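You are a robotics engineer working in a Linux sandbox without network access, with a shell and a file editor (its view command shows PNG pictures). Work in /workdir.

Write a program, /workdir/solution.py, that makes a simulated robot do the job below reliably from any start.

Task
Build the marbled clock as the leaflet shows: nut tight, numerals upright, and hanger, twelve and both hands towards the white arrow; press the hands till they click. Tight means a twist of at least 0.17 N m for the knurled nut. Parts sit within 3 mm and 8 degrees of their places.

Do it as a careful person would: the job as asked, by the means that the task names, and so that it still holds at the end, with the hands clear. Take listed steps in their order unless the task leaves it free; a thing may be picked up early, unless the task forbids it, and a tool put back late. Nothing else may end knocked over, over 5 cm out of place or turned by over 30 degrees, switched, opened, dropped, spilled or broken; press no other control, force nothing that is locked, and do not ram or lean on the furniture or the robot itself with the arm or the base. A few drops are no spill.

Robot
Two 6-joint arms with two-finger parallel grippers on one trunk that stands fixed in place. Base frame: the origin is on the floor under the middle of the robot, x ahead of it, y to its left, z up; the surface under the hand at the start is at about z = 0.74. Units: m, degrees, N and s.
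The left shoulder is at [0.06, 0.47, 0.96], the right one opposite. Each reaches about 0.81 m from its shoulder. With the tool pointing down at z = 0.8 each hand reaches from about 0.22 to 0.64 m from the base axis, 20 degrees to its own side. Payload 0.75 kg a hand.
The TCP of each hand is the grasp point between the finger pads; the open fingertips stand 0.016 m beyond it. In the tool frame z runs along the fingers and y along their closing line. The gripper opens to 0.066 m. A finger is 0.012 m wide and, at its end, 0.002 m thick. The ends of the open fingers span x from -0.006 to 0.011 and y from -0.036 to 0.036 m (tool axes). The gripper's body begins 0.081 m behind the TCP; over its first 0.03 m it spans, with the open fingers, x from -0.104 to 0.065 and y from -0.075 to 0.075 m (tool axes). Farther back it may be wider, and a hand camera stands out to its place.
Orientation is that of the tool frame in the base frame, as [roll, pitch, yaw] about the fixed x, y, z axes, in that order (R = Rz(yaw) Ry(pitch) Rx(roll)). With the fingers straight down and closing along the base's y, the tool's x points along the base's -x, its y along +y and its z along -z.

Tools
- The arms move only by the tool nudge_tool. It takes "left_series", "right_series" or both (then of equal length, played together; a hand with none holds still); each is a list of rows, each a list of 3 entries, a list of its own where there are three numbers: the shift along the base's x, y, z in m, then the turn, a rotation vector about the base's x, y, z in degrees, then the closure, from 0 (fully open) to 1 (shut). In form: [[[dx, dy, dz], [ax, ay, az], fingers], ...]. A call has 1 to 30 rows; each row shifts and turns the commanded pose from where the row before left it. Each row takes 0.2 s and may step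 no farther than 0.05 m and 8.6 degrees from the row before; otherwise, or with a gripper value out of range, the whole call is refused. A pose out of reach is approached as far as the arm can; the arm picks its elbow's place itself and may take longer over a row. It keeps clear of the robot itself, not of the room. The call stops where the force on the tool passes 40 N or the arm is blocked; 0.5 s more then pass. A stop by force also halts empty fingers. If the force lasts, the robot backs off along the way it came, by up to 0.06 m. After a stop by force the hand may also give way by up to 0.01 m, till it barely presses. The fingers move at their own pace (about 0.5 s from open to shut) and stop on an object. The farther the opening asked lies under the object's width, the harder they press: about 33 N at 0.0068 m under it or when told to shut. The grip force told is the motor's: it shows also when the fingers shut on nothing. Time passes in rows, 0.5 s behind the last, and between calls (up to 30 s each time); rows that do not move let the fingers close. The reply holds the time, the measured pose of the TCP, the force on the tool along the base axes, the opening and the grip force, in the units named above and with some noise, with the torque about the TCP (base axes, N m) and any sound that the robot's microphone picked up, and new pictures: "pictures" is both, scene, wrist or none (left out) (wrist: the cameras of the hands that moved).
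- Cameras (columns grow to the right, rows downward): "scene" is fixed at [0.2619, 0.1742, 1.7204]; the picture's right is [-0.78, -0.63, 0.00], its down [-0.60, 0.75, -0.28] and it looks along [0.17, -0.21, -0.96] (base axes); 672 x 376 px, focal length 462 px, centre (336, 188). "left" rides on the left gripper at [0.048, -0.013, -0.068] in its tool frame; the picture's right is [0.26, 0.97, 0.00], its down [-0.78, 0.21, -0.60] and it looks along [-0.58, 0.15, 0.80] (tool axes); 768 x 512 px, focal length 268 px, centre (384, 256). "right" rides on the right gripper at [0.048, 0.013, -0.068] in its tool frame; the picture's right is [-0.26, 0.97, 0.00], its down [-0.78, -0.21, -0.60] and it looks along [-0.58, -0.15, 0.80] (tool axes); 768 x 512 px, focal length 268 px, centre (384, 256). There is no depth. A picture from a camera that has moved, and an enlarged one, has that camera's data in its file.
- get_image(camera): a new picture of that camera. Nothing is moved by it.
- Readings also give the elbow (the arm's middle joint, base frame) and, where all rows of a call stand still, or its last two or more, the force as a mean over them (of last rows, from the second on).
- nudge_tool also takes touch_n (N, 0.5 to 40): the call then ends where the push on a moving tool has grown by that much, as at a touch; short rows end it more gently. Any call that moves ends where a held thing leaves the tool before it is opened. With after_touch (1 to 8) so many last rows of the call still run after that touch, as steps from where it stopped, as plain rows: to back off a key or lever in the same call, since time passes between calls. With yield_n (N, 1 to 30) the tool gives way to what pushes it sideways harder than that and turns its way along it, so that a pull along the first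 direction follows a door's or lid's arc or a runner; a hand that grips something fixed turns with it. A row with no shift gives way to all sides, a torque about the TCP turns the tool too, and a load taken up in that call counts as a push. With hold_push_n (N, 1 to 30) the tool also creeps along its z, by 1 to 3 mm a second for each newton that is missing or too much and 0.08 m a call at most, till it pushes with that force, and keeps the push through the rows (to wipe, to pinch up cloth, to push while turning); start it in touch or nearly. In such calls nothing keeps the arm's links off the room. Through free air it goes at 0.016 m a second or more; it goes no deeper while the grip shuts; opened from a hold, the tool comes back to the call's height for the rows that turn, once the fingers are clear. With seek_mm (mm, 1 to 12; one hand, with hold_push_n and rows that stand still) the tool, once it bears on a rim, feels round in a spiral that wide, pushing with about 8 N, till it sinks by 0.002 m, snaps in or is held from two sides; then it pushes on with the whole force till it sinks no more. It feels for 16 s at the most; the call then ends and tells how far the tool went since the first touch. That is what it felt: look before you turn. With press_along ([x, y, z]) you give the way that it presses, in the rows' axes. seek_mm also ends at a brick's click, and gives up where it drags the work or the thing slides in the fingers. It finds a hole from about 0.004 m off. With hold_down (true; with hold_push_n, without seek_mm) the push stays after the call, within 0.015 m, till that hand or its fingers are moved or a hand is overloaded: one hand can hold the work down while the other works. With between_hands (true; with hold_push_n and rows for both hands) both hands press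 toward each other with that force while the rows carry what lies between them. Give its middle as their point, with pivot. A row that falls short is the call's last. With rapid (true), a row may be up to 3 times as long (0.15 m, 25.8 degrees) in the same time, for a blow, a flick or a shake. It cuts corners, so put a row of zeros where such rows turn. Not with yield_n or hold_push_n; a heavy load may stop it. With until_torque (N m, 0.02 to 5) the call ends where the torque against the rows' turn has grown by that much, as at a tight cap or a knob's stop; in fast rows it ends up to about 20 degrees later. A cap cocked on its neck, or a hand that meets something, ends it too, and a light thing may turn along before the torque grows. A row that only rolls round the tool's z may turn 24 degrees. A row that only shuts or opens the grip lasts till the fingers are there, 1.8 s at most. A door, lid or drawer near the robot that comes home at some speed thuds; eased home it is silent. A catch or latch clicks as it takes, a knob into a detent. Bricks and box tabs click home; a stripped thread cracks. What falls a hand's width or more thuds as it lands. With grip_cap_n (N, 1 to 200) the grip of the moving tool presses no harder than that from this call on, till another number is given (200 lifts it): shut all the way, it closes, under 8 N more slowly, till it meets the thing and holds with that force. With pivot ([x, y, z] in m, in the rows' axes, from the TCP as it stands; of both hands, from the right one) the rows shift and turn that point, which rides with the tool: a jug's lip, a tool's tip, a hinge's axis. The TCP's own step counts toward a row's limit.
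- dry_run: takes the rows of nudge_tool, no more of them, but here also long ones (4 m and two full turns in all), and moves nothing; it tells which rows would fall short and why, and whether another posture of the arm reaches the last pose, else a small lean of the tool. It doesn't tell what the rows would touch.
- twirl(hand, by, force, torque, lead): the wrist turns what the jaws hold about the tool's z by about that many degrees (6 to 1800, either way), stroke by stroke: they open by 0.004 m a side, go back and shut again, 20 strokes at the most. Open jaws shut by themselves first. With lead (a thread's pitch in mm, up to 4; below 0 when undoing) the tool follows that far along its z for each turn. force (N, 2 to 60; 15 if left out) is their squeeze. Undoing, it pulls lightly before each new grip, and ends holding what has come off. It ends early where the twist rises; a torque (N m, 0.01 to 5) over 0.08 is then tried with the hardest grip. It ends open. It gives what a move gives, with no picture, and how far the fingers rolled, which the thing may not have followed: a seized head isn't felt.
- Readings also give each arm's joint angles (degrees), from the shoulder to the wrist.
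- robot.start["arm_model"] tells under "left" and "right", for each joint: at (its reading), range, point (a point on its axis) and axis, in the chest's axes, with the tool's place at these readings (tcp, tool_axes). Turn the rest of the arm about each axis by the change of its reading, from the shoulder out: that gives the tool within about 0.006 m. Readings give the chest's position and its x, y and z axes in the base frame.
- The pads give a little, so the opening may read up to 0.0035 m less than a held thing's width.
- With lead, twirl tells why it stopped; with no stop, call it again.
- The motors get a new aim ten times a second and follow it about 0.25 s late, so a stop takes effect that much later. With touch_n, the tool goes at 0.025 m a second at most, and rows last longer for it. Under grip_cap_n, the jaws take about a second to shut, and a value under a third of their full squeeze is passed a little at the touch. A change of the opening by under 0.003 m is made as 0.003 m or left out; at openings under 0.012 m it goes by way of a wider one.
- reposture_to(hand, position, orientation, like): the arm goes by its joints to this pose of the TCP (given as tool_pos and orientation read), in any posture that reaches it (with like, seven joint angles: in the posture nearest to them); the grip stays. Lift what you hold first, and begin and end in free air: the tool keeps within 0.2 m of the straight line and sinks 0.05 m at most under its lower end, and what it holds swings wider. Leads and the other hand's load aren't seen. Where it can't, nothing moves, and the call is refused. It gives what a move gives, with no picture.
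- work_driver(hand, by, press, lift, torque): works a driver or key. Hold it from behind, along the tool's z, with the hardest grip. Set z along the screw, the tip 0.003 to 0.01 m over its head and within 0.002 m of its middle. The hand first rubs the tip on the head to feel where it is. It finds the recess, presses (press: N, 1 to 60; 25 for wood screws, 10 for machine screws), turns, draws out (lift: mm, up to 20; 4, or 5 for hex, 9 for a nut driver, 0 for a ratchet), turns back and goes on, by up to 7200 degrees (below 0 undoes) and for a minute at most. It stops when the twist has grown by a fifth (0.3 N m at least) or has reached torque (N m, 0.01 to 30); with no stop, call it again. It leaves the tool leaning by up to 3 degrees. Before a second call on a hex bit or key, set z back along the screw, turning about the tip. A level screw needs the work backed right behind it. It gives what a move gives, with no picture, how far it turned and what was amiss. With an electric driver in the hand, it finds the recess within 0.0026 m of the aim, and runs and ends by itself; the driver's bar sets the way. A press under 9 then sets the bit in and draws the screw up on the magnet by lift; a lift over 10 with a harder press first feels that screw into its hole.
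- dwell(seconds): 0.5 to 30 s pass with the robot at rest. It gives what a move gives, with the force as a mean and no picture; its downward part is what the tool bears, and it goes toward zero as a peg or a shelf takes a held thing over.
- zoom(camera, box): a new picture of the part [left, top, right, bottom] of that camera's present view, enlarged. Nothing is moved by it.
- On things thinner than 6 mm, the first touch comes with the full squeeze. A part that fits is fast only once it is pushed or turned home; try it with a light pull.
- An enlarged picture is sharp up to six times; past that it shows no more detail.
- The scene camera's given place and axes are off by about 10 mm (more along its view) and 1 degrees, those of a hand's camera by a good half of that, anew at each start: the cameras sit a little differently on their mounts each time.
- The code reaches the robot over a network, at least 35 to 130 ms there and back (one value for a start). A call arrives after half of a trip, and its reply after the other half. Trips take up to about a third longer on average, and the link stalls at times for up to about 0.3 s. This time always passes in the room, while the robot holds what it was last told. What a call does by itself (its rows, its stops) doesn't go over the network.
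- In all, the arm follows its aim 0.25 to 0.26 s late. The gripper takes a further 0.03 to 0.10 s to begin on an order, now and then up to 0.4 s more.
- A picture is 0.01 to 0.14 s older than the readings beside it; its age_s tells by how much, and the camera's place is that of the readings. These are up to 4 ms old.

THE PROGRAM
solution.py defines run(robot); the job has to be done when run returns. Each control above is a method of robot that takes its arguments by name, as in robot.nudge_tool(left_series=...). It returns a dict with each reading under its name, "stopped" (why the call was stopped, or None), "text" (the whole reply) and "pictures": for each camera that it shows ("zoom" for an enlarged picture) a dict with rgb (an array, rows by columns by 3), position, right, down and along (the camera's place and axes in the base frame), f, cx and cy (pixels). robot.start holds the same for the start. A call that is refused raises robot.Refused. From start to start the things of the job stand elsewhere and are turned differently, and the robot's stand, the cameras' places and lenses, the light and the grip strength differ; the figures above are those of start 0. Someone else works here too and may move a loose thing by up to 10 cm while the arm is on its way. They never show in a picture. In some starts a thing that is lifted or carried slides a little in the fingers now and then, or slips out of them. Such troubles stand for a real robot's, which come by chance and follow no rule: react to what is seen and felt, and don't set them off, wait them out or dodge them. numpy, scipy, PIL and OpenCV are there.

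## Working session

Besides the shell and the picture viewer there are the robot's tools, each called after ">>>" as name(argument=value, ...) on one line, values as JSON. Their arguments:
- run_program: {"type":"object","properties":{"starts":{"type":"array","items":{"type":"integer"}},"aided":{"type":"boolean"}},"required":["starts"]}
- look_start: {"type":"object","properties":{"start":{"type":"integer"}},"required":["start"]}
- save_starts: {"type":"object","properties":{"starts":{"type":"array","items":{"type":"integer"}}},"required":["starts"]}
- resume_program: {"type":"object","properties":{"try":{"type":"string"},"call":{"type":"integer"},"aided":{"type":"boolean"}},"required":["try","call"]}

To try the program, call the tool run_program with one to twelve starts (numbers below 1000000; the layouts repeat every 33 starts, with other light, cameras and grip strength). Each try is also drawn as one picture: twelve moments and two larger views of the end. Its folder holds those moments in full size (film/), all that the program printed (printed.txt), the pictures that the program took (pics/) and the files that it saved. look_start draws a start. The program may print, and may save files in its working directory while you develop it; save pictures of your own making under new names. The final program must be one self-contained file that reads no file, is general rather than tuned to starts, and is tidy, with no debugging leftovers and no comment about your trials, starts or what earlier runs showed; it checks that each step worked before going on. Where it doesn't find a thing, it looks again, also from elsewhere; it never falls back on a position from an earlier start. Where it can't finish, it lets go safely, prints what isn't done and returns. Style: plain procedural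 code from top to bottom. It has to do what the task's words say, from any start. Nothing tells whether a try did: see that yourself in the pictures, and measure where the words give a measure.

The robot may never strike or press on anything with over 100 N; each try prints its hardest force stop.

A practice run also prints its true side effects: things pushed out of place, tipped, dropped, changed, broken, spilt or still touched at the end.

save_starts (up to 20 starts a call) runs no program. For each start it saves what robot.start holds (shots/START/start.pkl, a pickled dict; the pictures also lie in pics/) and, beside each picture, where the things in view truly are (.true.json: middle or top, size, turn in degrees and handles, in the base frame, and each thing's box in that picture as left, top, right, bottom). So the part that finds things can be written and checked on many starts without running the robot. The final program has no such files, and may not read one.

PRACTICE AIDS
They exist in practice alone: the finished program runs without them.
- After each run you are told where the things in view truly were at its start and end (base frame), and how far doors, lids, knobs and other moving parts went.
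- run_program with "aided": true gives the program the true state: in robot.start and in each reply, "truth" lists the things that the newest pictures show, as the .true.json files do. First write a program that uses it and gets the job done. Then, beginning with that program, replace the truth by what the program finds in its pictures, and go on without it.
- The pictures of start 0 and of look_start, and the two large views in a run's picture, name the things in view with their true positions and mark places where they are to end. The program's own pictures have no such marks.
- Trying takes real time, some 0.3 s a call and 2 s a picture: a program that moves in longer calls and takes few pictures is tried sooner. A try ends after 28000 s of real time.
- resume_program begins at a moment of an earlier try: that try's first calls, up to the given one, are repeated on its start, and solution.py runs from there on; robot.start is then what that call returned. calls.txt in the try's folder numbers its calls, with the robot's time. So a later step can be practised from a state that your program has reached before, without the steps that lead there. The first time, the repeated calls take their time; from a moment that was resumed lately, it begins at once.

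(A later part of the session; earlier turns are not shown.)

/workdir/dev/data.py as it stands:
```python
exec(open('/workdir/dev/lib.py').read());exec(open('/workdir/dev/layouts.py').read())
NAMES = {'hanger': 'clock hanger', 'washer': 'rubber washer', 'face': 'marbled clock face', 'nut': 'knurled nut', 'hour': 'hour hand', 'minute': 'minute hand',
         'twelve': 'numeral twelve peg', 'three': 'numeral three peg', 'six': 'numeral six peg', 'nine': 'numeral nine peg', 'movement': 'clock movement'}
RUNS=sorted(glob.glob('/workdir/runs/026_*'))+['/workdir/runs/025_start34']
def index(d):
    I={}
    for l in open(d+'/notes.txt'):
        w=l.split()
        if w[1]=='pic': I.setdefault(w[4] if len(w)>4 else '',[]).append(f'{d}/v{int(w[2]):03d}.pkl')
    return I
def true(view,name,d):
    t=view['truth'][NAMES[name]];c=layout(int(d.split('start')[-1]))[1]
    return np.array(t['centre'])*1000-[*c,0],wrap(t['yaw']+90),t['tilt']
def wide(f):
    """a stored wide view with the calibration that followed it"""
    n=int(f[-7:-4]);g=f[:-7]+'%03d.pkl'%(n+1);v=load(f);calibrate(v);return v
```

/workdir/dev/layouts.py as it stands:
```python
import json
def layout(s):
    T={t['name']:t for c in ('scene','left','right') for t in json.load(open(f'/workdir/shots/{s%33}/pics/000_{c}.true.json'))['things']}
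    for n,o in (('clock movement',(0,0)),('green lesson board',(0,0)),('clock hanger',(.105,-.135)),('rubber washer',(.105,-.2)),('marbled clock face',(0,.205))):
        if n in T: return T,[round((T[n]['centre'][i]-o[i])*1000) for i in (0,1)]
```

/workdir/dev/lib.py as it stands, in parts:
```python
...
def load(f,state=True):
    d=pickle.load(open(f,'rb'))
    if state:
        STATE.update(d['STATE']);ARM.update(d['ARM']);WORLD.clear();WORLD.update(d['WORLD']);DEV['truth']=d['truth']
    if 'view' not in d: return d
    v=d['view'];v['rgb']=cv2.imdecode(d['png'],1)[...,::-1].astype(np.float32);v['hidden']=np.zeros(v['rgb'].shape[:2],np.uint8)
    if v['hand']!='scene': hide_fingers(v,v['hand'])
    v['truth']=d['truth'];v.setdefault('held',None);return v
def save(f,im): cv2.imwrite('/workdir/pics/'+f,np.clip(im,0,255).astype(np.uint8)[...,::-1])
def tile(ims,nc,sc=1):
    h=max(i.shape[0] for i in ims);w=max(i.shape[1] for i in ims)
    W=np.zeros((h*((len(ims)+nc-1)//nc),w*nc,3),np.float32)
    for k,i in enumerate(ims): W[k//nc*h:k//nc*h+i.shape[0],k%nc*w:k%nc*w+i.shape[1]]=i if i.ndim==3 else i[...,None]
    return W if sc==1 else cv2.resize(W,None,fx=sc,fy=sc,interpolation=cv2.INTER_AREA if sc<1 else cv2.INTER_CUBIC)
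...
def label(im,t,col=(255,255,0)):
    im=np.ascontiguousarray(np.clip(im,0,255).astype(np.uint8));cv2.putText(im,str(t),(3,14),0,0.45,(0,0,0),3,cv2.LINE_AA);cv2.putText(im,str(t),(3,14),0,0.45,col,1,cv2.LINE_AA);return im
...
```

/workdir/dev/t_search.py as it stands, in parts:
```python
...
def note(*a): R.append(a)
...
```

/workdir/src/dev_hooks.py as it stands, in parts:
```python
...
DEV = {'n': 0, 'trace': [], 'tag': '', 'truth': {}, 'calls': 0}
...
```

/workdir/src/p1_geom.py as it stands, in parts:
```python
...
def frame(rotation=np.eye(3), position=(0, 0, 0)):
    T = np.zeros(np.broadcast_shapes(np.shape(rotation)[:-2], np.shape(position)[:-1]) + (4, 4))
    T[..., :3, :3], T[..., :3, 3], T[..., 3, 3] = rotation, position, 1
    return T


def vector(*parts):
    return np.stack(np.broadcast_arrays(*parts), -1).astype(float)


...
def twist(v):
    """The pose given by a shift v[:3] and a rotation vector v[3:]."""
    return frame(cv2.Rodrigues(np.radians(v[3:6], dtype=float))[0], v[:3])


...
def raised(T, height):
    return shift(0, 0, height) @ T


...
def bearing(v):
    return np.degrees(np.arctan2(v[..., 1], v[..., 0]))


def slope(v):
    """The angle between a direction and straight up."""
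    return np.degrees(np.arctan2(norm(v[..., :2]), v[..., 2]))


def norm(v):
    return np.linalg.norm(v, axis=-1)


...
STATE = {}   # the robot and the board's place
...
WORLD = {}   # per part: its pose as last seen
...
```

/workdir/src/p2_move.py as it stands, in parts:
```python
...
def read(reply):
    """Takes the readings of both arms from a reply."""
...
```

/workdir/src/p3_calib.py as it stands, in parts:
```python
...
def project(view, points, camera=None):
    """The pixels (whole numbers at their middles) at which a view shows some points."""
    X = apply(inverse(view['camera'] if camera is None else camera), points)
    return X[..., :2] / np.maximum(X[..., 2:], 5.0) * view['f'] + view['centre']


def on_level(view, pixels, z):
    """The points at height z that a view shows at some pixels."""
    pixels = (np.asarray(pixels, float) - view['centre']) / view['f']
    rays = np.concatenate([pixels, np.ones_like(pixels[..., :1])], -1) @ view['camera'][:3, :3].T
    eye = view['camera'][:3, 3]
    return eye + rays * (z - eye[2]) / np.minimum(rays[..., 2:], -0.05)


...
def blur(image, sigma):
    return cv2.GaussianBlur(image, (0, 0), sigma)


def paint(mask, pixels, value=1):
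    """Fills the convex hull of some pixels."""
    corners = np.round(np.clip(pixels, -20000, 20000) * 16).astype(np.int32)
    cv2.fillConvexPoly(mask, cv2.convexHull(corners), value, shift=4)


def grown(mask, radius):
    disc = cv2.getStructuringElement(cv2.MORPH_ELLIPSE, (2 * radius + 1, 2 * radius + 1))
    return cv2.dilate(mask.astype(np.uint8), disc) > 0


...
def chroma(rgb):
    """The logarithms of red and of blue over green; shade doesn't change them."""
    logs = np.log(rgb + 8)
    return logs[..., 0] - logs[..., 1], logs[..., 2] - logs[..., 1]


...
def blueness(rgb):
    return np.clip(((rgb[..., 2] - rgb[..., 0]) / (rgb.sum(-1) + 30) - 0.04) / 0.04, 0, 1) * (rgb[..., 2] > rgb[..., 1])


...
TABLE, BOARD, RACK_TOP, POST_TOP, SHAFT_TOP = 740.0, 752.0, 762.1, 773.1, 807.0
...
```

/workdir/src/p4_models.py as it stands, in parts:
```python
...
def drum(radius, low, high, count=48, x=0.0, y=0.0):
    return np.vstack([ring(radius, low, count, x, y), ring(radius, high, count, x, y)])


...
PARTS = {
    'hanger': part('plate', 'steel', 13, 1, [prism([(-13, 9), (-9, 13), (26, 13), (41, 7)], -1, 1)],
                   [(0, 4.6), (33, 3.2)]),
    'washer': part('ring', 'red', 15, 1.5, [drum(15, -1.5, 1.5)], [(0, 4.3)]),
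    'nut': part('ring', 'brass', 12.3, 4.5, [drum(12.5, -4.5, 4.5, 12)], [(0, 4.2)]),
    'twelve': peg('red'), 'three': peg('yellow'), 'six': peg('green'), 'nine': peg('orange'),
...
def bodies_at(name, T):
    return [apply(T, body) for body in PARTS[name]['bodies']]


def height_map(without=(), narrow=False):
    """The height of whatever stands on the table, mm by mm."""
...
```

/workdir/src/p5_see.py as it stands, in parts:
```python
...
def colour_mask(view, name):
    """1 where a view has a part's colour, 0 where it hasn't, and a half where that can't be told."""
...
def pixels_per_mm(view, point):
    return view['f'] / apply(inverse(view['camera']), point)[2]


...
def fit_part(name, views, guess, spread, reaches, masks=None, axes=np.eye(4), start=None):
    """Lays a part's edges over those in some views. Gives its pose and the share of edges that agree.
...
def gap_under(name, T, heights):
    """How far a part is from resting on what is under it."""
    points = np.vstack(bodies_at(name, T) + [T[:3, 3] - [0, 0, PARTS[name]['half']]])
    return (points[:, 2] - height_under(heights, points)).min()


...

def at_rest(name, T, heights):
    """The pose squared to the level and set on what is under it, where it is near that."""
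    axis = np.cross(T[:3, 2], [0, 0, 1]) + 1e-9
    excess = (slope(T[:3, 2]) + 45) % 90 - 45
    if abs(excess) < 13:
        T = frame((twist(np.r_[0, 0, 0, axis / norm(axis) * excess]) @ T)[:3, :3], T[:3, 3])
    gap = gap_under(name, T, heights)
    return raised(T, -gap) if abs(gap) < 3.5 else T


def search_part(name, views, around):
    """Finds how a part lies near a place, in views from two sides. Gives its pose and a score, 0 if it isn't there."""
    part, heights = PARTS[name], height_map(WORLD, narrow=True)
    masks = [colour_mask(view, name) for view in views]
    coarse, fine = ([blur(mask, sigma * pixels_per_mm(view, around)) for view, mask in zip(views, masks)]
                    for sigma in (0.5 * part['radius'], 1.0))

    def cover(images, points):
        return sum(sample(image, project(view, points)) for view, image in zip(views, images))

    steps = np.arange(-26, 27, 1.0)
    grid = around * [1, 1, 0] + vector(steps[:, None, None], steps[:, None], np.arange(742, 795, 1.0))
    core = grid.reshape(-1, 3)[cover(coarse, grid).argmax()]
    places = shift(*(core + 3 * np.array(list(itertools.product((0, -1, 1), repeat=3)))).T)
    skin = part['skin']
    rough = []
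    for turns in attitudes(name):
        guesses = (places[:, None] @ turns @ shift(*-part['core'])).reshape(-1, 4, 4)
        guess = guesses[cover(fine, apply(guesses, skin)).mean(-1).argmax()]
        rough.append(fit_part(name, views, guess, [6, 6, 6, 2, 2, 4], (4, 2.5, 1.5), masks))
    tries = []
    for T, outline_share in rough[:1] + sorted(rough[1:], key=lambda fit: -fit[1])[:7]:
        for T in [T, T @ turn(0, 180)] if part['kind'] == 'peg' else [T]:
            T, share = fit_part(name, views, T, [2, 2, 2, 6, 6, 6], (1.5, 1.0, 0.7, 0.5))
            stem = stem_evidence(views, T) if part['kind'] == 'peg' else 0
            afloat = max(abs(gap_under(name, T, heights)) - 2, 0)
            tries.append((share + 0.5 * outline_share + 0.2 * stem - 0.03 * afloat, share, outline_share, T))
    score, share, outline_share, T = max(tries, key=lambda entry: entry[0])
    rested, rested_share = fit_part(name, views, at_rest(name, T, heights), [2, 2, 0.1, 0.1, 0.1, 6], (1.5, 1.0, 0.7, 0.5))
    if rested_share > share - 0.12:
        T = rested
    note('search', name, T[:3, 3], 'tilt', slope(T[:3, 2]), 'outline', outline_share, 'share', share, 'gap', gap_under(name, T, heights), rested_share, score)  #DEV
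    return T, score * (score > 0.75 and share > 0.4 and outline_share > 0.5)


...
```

```bash
cd /workdir && python3 - <<'E'
s=open('src/p5_see.py').read()
a=s.index('def at_rest');b=s.index('def search_part')
s=s[:a]+'''def squared(T):
    """The pose made level or upright, where it is nearly so."""
    axis = np.cross(T[:3, 2], [0, 0, 1]) + 1e-9
    excess = (slope(T[:3, 2]) + 45) % 90 - 45
    return frame((twist(np.r_[0, 0, 0, axis / norm(axis) * excess * (abs(excess) < 13)]) @ T)[:3, :3], T[:3, 3])


'''+s[b:]
a=s.index("    rested, rested_share");b=s.index("    note('search'")
s=s[:a]+'''    square, square_share = fit_part(name, views, squared(T), [2, 2, 2, 0.1, 0.1, 6], (1.5, 1.0, 0.7, 0.5))
    if square_share > share - 0.1:
        T = square
    gap = gap_under(name, T, heights)
    T = raised(T, -gap * (abs(gap) < 4))
'''+s[b:]
s=s.replace("gap_under(name, T, heights), rested_share, score)  #DEV","gap, square_share, score)  #DEV")
s=s.replace("part, heights = PARTS[name], height_map(WORLD, narrow=True)","part, heights = PARTS[name], height_map(set(WORLD) - {'face'}, narrow=True)")
s=s.replace("np.arange(742, 795, 1.0))","np.arange(742, 805, 1.0))")
open('src/p5_see.py','w').write(s)
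E
cat > src/p7_find.py <<'E'


# ---------------------------------------------------------------- finding the parts on the table

def spots_in(view, name):
    """Places where a view of the table has a patch of a part's colour, each with a doubt that it is that part."""
    part = PARTS[name]
    rgb = blur(view['rgb'], 0.8)
    if name == 'face':
        mask = ~grown(~grown(blueness(rgb) > 0.5, 3), 3)
    else:
        mask = colour_mask(view, name) > 0.7
        taken = np.zeros(mask.shape, np.uint8)
        others = [body for other, T in WORLD.items() if other != name for body in bodies_at(other, T)]
        for body in others + ([] if STATE['face_on'] else [drum(8, 769, SHAFT_TOP)]):
            paint(taken, project(view, body))
        mask = grown(~grown(~mask | grown(taken, 3), 1), 1)
    labels, count = ndimage.label(mask)
    spots = []
    for k, box in enumerate(ndimage.find_objects(labels)):
        rows, columns = np.nonzero(labels[box] == k + 1)
        pixels = np.c_[columns + box[1].start, rows + box[0].start]
        points = on_level(view, pixels, 786 if name == 'face' else 757)
        middle = points.mean(0)
        area = len(points) / pixels_per_mm(view, middle) ** 2
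        if area < 40 or not (-215 < middle[0] < 270 and abs(middle[1]) < 350):
            continue
        ground = np.float32(points[:, :2])
        length, breadth = sorted(cv2.minAreaRect(ground)[1], reverse=True)
        wanted = np.ptp(np.vstack(part['bodies']), axis=0)[:2] + 2
        doubt = abs(np.log((np.array([length, breadth]) + 1) / wanted)) @ [3, 1.5]
        if part['colour'] in TINTS:
            tint = np.median(vector(*chroma(rgb[pixels[:, 1], pixels[:, 0]])), axis=0)
            doubt += abs(bearing(tint) - TINTS[part['colour']]) / 15
        spots.append((doubt, middle, length, breadth, area))
    return spots
E
cat > dev/t_survey.py <<'E'
exec(open('/workdir/dev/data.py').read())
TINTS={'yellow':-88,'orange':-73,'brass':-84}
names=['face','hanger','washer','nut','twelve','three','six','nine','hour','minute']
ims=[]
for d in RUNS[:-1]:
    I=index(d);V=[wide(f) for f in I['survey']];last=load(I['zoom_minute'][1],False);WORLD.clear()
    line=[]
    for n in names:
        S=sorted([s+(i,) for i,v in enumerate(V) for s in spots_in(v,n)],key=lambda s:s[0])
        p=true(last,n,d)[0]
        U=[]
        for s in S:
            if all(norm((s[1]-u[1])[:2])>20 for u in U): U.append(s)
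        r=[i for i,s in enumerate(U) if norm((s[1]-p)[:2])<18]
        line.append('%s:%s/%d(%.1f)'%(n[:3],r[0] if r else '-',len(U),U[r[0]][0] if r else 0))
        if (not r or r[0]>0) and '-v' in sys.argv: print(d[-2:],n,p,[(round(s[0],1),s[1][:2].round(),round(s[2]),round(s[3]),round(s[4])) for s in U[:3]])
    print(d[-2:],*line)
E
python3 dev/t_survey.py
```

```text
35 fac:-/11(0.0) han:0/31(0.1) was:0/2(0.4) nut:0/10(0.3) twe:0/2(0.2) thr:1/7(0.6) six:0/2(0.5) nin:0/18(0.5) hou:1/31(0.5) min:0/31(0.4)
38 fac:1/11(0.5) han:0/33(0.1) was:0/2(0.3) nut:0/17(0.6) twe:0/2(0.1) thr:2/11(1.2) six:0/2(0.3) nin:0/26(0.3) hou:1/29(0.5) min:0/33(0.2)
39 fac:1/16(0.7) han:0/28(0.1) was:0/2(0.3) nut:0/9(0.2) twe:0/2(0.2) thr:0/5(0.4) six:0/2(0.6) nin:0/15(0.9) hou:1/23(0.9) min:0/27(0.2)
40 fac:0/12(0.1) han:0/43(0.1) was:0/2(0.2) nut:1/19(0.7) twe:0/2(0.3) thr:0/6(0.6) six:0/2(0.3) nin:0/15(0.9) hou:2/32(0.7) min:21/43(4.6)
42 fac:1/15(0.6) han:0/43(0.1) was:0/2(0.1) nut:3/17(1.8) twe:0/2(0.1) thr:0/6(1.0) six:0/2(0.1) nin:1/13(0.6) hou:0/28(0.6) min:0/43(0.3)
44 fac:0/10(0.2) han:0/34(0.1) was:0/2(0.1) nut:0/13(0.8) twe:0/2(0.2) thr:0/6(0.9) six:0/3(0.2) nin:0/17(0.6) hou:0/27(0.5) min:0/34(0.2)
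46 fac:0/13(0.2) han:0/28(0.1) was:0/2(0.4) nut:0/12(0.7) twe:-/2(0.0) thr:0/7(0.4) six:0/2(0.6) nin:0/19(0.6) hou:2/34(0.5) min:0/28(0.3)
49 fac:0/13(0.2) han:0/36(0.1) was:0/2(0.2) nut:1/24(0.8) twe:0/2(0.3) thr:0/8(0.4) six:0/2(0.1) nin:0/21(0.8) hou:0/32(0.6) min:0/36(0.3)
53 fac:0/13(0.2) han:0/37(0.1) was:0/2(0.3) nut:0/6(0.3) twe:0/2(0.3) thr:0/5(0.3) six:0/2(1.3) nin:0/18(0.7) hou:1/35(0.4) min:0/37(0.2)
55 fac:1/14(0.5) han:0/30(0.1) was:0/2(0.4) nut:1/16(0.8) twe:0/2(0.3) thr:0/5(0.3) six:0/3(0.3) nin:0/16(0.5) hou:0/28(0.3) min:0/30(0.3)
60 fac:0/10(0.3) han:0/45(0.1) was:0/2(0.2) nut:1/27(0.6) twe:0/2(0.3) thr:0/15(0.7) six:0/2(0.2) nin:0/22(0.3) hou:1/28(0.5) min:0/45(0.2)
64 fac:1/10(0.4) han:0/35(0.2) was:0/2(0.3) nut:2/22(1.2) twe:0/2(0.3) thr:0/8(0.2) six:0/2(0.7) nin:0/20(0.3) hou:0/28(0.5) min:0/35(0.3)
```

```bash
cd /workdir && python3 dev/t_survey.py -v | grep -v ':' | sed 's/array//g; s/np.float64//g' | cut -c1-190; python3 - <<'E'
exec(open('/workdir/dev/data.py').read())
ims=[]
for d in ('/workdir/runs/026_start40','/workdir/runs/026_start42'):
    I=index(d)
    ims+=[load(f)['rgb'] for f in I['survey']]
save('a.png',tile(ims,4,0.6))
E
```

```text
35 face [  0. 205. 786.] [((0.3), ([ 24., 203.]), 164, 136, 12567), ((0.9), ([ -7., 185.]), 163, 88, 9842), ((1.7), ([ -74., -304.]), 186, 67, 5688)]
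35 three [ -6. -78. 760.] [((0.4), ([ -83., -167.]), 22, 21, 409), ((0.6), ([ -6., -76.]), 25, 24, 496), ((0.8), ([-126., -104.]), 27, 25, 579)]
35 hour [ -23. -244.  756.] [((0.3), ([ 115., -131.]), 59, 21, 429), ((0.5), ([ -26., -246.]), 52, 21, 548), ((0.8), ([ 21., 149.]), 59, 30, 856)]
38 face [  0. 205. 786.] [((0.2), ([ 19., 204.]), 163, 143, 14654), ((0.5), ([ -0., 197.]), 163, 118, 13924), ((0.8), ([   0., -324.]), 176, 110, 9915)]
38 three [ 221. -260.  748.] [((1.0), ([  50., -146.]), 22, 21, 424), ((1.1), ([-209.,   37.]), 21, 18, 193), ((1.2), ([ 212., -245.]), 29, 21, 448)]
38 hour [ 76. -11. 756.] [((0.5), ([ 115., -132.]), 57, 25, 458), ((0.5), ([ 75., -14.]), 48, 17, 431), ((0.7), ([ 34., 155.]), 45, 19, 386)]
39 face [  0. 205. 786.] [((0.3), ([ 24., 206.]), 163, 135, 13246), ((0.7), ([ -4., 190.]), 164, 101, 11590), ((1.2), ([   8., -315.]), 148, 84, 6788)]
39 hour [167.  69. 747.] [((0.7), ([ 163., -321.]), 57, 11, 309), ((0.9), ([162.,  63.]), 48, 13, 315), ((1.4), ([  38., -335.]), 64, 8, 506)]
40 nut [109.  42. 756.] [((0.4), ([-68.,  18.]), 26, 25, 503), ((0.7), ([110.,  42.]), 28, 26, 604), ((1.3), ([-5., 99.]), 27, 22, 539)]
40 hour [-109.  104.  756.] [((0.2), ([20.,  7.]), 57, 15, 723), ((0.5), ([ 115., -132.]), 58, 24, 472), ((0.7), ([-105.,  102.]), 48, 16, 417)]
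40 minute [ 176. -210.  746.] [((0.2), ([ -47., -298.]), 70, 18, 683), ((1.5), ([ 106., -140.]), 56, 28, 1346), ((1.9), ([  19., -298.]), 45, 24, 507)]
42 face [  0. 205. 786.] [((0.2), ([ 21., 207.]), 163, 141, 14566), ((0.6), ([ -1., 194.]), 163, 110, 12906), ((0.9), ([   4., -325.]), 178, 110, 9598)]
42 nut [166. -82. 752.] [((0.5), ([191.,  11.]), 27, 21, 409), ((1.3), ([-154., -241.]), 23, 23, 443), ((1.5), ([-207.,   29.]), 21, 18, 187)]
42 nine [-150. -239.  760.] [((0.4), ([-207.,   30.]), 22, 21, 225), ((0.6), ([-154., -241.]), 26, 22, 481), ((1.0), ([161., -84.]), 24, 13, 299)]
46 twelve [ 208. -271.  748.] [((0.9), ([ 199., -253.]), 28, 19, 370), ((1.1), ([ 107., -201.]), 28, 28, 729)]
46 hour [-73. -39. 756.] [((0.2), ([21., 10.]), 57, 16, 618), ((0.4), ([ 114., -131.]), 59, 22, 486), ((0.5), ([-74., -33.]), 49, 17, 462)]
49 nut [-55. -88. 756.] [((0.6), ([-118., -227.]), 25, 25, 542), ((0.8), ([-54., -88.]), 29, 25, 630), ((1.1), ([-209.,   28.]), 21, 19, 194)]
53 hour [188. -97. 744.] [((0.2), ([21.,  8.]), 58, 16, 786), ((0.4), ([ 180., -102.]), 51, 19, 605), ((0.9), ([-122., -347.]), 76, 19, 380)]
55 face [  0. 205. 786.] [((0.2), ([ 20., 206.]), 163, 141, 14423), ((0.5), ([ -1., 198.]), 163, 120, 14172), ((0.9), ([  -3., -322.]), 181, 109, 9899)]
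55 nut [ 103. -288.  756.] [((0.6), ([-121., -175.]), 24, 22, 449), ((0.8), ([ 103., -288.]), 29, 25, 675), ((0.9), ([ 54., 110.]), 23, 22, 471)]
60 nut [ -52. -221.  756.] [((0.6), ([-71.,  58.]), 25, 24, 485), ((0.6), ([ -51., -222.]), 28, 26, 664), ((1.3), ([ -97., -240.]), 22, 19, 273)]
60 hour [-131.    2.  756.] [((0.4), ([ 147., -327.]), 64, 18, 467), ((0.5), ([-129.,    6.]), 50, 16, 473), ((0.9), ([ 104., -138.]), 57, 32, 1439)]
64 face [  0. 205. 786.] [((0.3), ([ 25., 206.]), 163, 136, 12689), ((0.4), ([  1., 200.]), 163, 124, 14580), ((1.6), ([ -65., -315.]), 203, 87, 8691)]
64 nut [ 172. -122.  752.] [((0.5), ([-48., 109.]), 25, 21, 481), ((0.8), ([-123.,  -82.]), 24, 22, 428), ((1.2), ([ 170., -123.]), 22, 22, 478)]
```

View /workdir/pics/a.png

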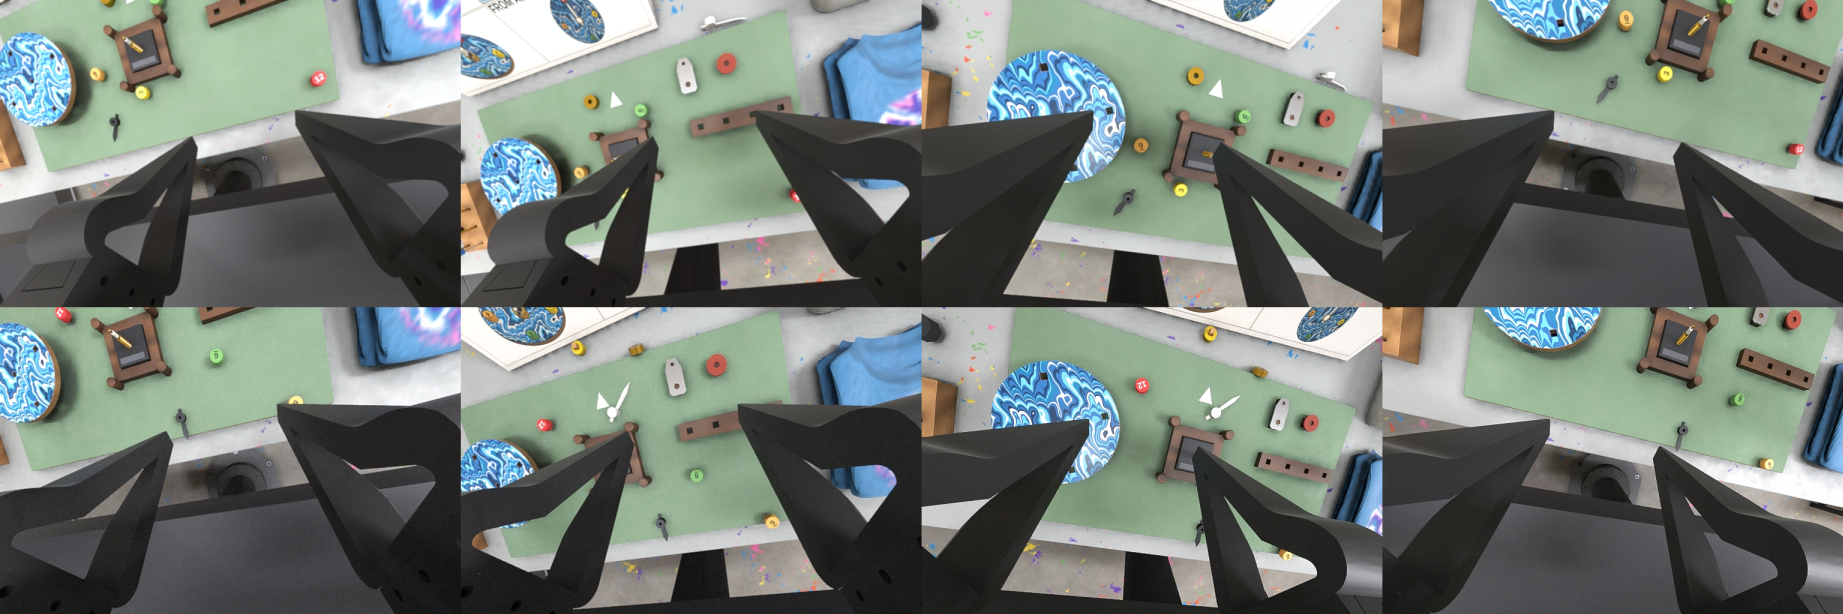

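```bash
cd /workdir && python3 - <<'E'
exec(open('/workdir/dev/data.py').read())
ims=[]
d='/workdir/runs/026_start40';I=index(d)
for f in I['survey'][1:3]+I['wide_minute']:
    v=wide(f);c=project(v,np.array([176,-210,746.])).astype(int);m=colour_mask(v,'minute')
    sl=np.s_[max(c[1]-50,0):c[1]+50,max(c[0]-90,0):c[0]+90]
    ims+=[v['rgb'][sl],m[sl]*255];print(c,v['rgb'][c[1]-6:c[1]+7:2,c[0],1])
save('a.png',tile(ims,4,2))
E
```

```text
[435  33] [212. 207. 200. 195. 214. 254. 150.]
[687 134] [255. 222. 203. 206. 255. 164. 117.]
[336 175] [195. 193. 189. 183. 180. 201. 253.]
[465 132] [193. 188. 182. 175. 163. 192. 255.]
```

View /workdir/pics/a.png

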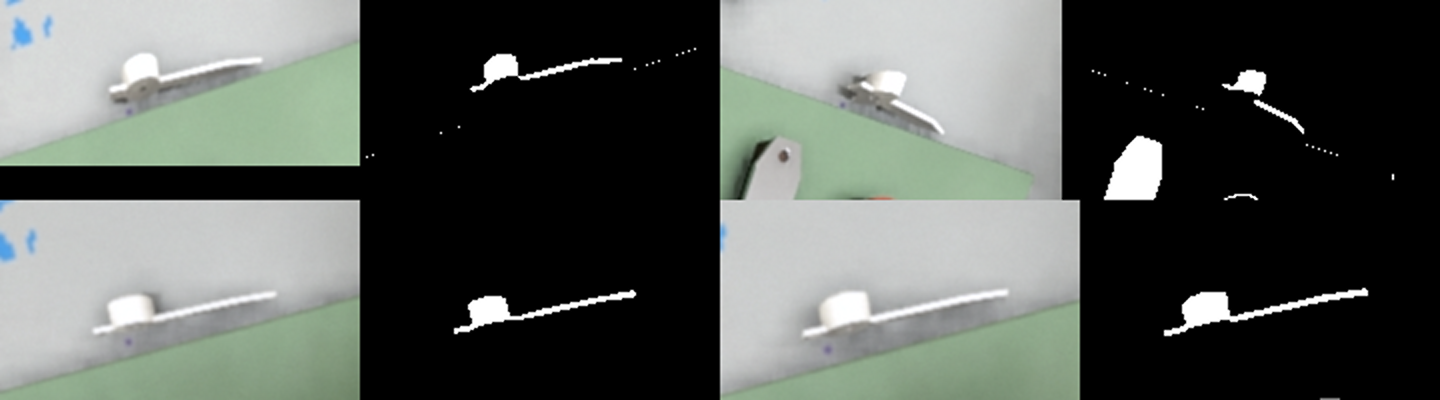

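```bash
cd /workdir
ls runs | tr '\n' ' '; echo; grep -h -v -e calib -e ' pic ' runs/021_start0/notes.txt | cut -c1-200 | sed 's/array//g; s/np.float64//g' | tail -24; echo; grep -h -v -e calib -e ' pic ' runs/023_start0/notes.txt | cut -c1-220 | sed 's/array//g; s/np.float64//g' | head -24; ls runs/023_start0 | grep -v '^v[0-9]'
```

```text
002_start1 004_start1 005_start0 006_start2 006_start20 007_start0 007_start33 007_start66 008_start0 008_start66 009_start0 010_start0 010_start10 011_start0 011_start33 011_start66 012_start0 012_start20 012_start66 012_start7 013_start0 014_start0 015_start0 016_start0 017_start0 018_start0 018_start33 018_start7 019_start0 019_start7 020_start10 020_start7 021_start0 022_start0 023_start0 024_start0 025_start34 025_start60 026_start35 026_start38 026_start39 026_start40 026_start42 026_start44 026_start46 026_start49 026_start53 026_start55 026_start60 026_start64 
 271.8 4 [  0.  -1. 791.] -88.0 0 (([ -1.,  -1., 778.]), -2.0, 0)
 282.5 fwd 70.45 [ -1.24  -0.09 789.36] [0.09, 0.01, 0.11] [ 7.7  8.4 -0.3] 23.8
 283.5 5 [  1.   1. 791.] 152.0 0 (([  0.,   0., 778.]), -2.0, 0)
 293.8 fwd 70.74 [ -0.24   1.2  788.76] [-0.04, 0.24, 0.09] [13.5 13.9 -1.8] 23.8
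 295.1 6 [  0.   0. 790.] 33.0 0 (([  0.,  -1., 778.]), -3.0, 0)
 305.6 fwd 70.56 [ -0.82   0.08 789.15] [-0.07, 0.21, 0.12] [13.4 12.8 -0.6] 22.3
 306.5 7 [  0.   0. 790.] -87.0 0 (([  0.,   0., 778.]), -3.0, 0)
 317.8 fwd 70.77 [ -0.34   1.44 788.03] [-0.09, 0.2, 0.1] [12.8 13.  -2. ] 23.8
 318.8 8 [  0.  -1. 790.] 154.0 0 (([  0.,  -1., 778.]), -4.0, 0)
 330.4 fwd 70.48 [ -0.41   1.4  788.32] [0.15, 0.06, 0.07] [ 7.8  8.7 -2.2] 23.6
 331.3 9 [  0.   0. 789.] 37.0 0 (([  0.,   1., 778.]), -4.0, 0)
 340.2 fwd 70.86 [ -0.45   1.41 788.24] [0.19, -0.04, 0.07] [ 1.4  1.  -3.3] 22.5
 341.2 10 [  0.   0. 789.] -86.0 0 (([  0.,   1., 778.]), -4.0, 0)
 352.2 fwd 70.47 [ -0.38   0.87 788.03] [-0.13, 0.07, 0.13] [13.6 12.3 -1.8] 23.8
 353.2 11 [  1.   0. 789.] 154.0 0 (([  0.,   1., 778.]), -4.0, 0)
 364.1 fwd 70.55 [ -0.26   0.81 788.06] [-0.13, 0.04, 0.15] [11.6 11.3 -1.2] 23.7
 365.1 12 [  1.   0. 788.] 35.0 0 (([  0.,  -1., 778.]), -4.0, 0)
 375.3 fwd 70.46 [ -0.91   0.98 787.05] [-0.08, 0.23, 0.11] [13.8 13.6 -2.5] 22.5
 376.3 13 [  0.   0. 788.] -88.0 0 (([  0.,  -1., 778.]), -4.0, 0)
 387.0 fwd 70.55 [ -0.09   2.2  786.94] [-0.03, 0.01, 0.17] [10.   9.1 -1.9] 23.8
 387.9 14 [  0.   1. 788.] 153.0 0 (([  0.,   0., 778.]), -4.0, 0)
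 398.6 fwd 70.47 [ -0.38   1.11 785.84] [-0.02, 0.16, 0.1] [10.1  9.9 -0.7] 22.3
 399.4 15 [  1.   1. 787.] 48.0 0 (([  0.,   0., 778.]), -4.0, 0)
 404.6 CHECKPOINT nut call 229

 418.9 [0.21 0.15 0.21 0.23 0.24 0.06 0.03 0.03] [  0.29   1.43 786.45] 23.2 84.73
 419.8 0 (([  1.,   1., 787.]), -32.0, 0) (([  1.,   1., 778.]), -4.0, 0) (([  1.,   1., 780.]), 0.0, 0)
 432.4 [0.2  0.21 0.26 0.23 0.25 0.22 0.27 0.07 0.06 0.03] [  0.14   0.73 788.13] 23.8 84.52
 433.4 1 (([  1.,   0., 787.]), -112.0, 0) (([  0.,   0., 778.]), -4.0, 0) (([  1.,   0., 780.]), 0.0, 0)
 446.7 [0.2  0.24 0.22 0.21 0.24 0.22 0.22 0.25 0.07 0.05 0.  ] [  0.92   3.14 787.71] 22.2 85.16
 447.6 2 (([  1.,   1., 787.]), 175.0, 0) (([  1.,   1., 778.]), -5.0, 0) (([  1.,   1., 780.]), 0.0, 0)
 460.3 [0.23 0.23 0.19 0.22 0.27 0.22 0.12 0.09 0.17 0.12] [ -0.06   1.56 787.71] 22.2 86.6
 461.3 3 (([  1.,   1., 786.]), 84.0, 0) (([  1.,   1., 778.]), -5.0, 0) (([  1.,   1., 780.]), 0.0, 0)
 467.8 [0.17 0.46] [ -0.67   1.84 788.62] 22.3 60.48
 468.8 4 (([  1.,   0., 786.]), 55.0, 0) (([  1.,   1., 778.]), -5.0, 0) (([  1.,   0., 780.]), -1.0, 0)
 470.7 CHECKPOINT tight call 294
 470.7 face [-0.06  1.12  0.48  0.36 -0.31 -0.59] 89 123 25
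 470.7 F [  0.03   1.12 782.48   0.35  -0.32  -5.59]
 470.7 pair 32.39 35.73 0.0
 480.9 down miss [-0.66  0.21 -0.64] rot [-0.    0.11 -0.14] F [-12.6  -5.7   2.8] open 31.3 0.0
 480.9 before twelve [ 81. -79. 760.] yaw 105.0 tilt 0 in tool [ 1.93 -1.23 19.96] tips [ 82.34 -79.28 764.21] open 31.3 0.0 [-12.6  -5.7   2.8]
 481.9 shut twelve [ 83. -78. 760.] yaw 104.0 tilt 1 in tool [ 1.99  0.4  20.21] tips [ 82.8  -78.89 764.4 ] open 19.3 32.8 [-6.5 -2.9  2.6]
 483.6 lifted twelve [ 80. -80. 780.] yaw 104.0 tilt 0 in tool [ 1.66 -0.   20.01] tips [ 80.13 -80.39 784.39] open 19.3 32.2 [11.9  5.2 -6.4]
 500.5 over twelve [ 65.  -3. 797.] yaw -20.0 tilt 1 in tool [ 3.5  -0.75 20.59] tips [ 62.61  -3.63 800.94] open 19.5 33.1 [ 4.8  5.3 -1.8]
 500.5 want [ 61.73  -4.92 783.81]
 502.0 5 miss [-0.45 -0.21 -0.31] rot [ 0.1   0.19 -0.08] F [-1.  -2.2  5.5] open 19.5 33.2
 503.2 0 miss [-0.52 -0.07 -5.11] rot [0.28 0.39 0.02] F [-3.4 -4.2  8.9] open 19.5 33.2
 504.2 -4 miss [-1.3  -0.23 -8.49] rot [ 0.22  0.71 -0.04] F [-6.5 -7.7 11.7] open 19.5 33.2
 504.2 down twelve [ 65.  -5. 789.] yaw -20.0 tilt 1 in tool [ 3.39 -0.84 20.46] tips [ 62.74  -5.69 792.88] open 19.5 33.2 [-6.5 -7.7 11.7]
calls.txt
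cp_pegs.pkl
cp_tight.pkl
end.pkl
film
film.png
notes.txt
pics
printed.txt
solution.py
```

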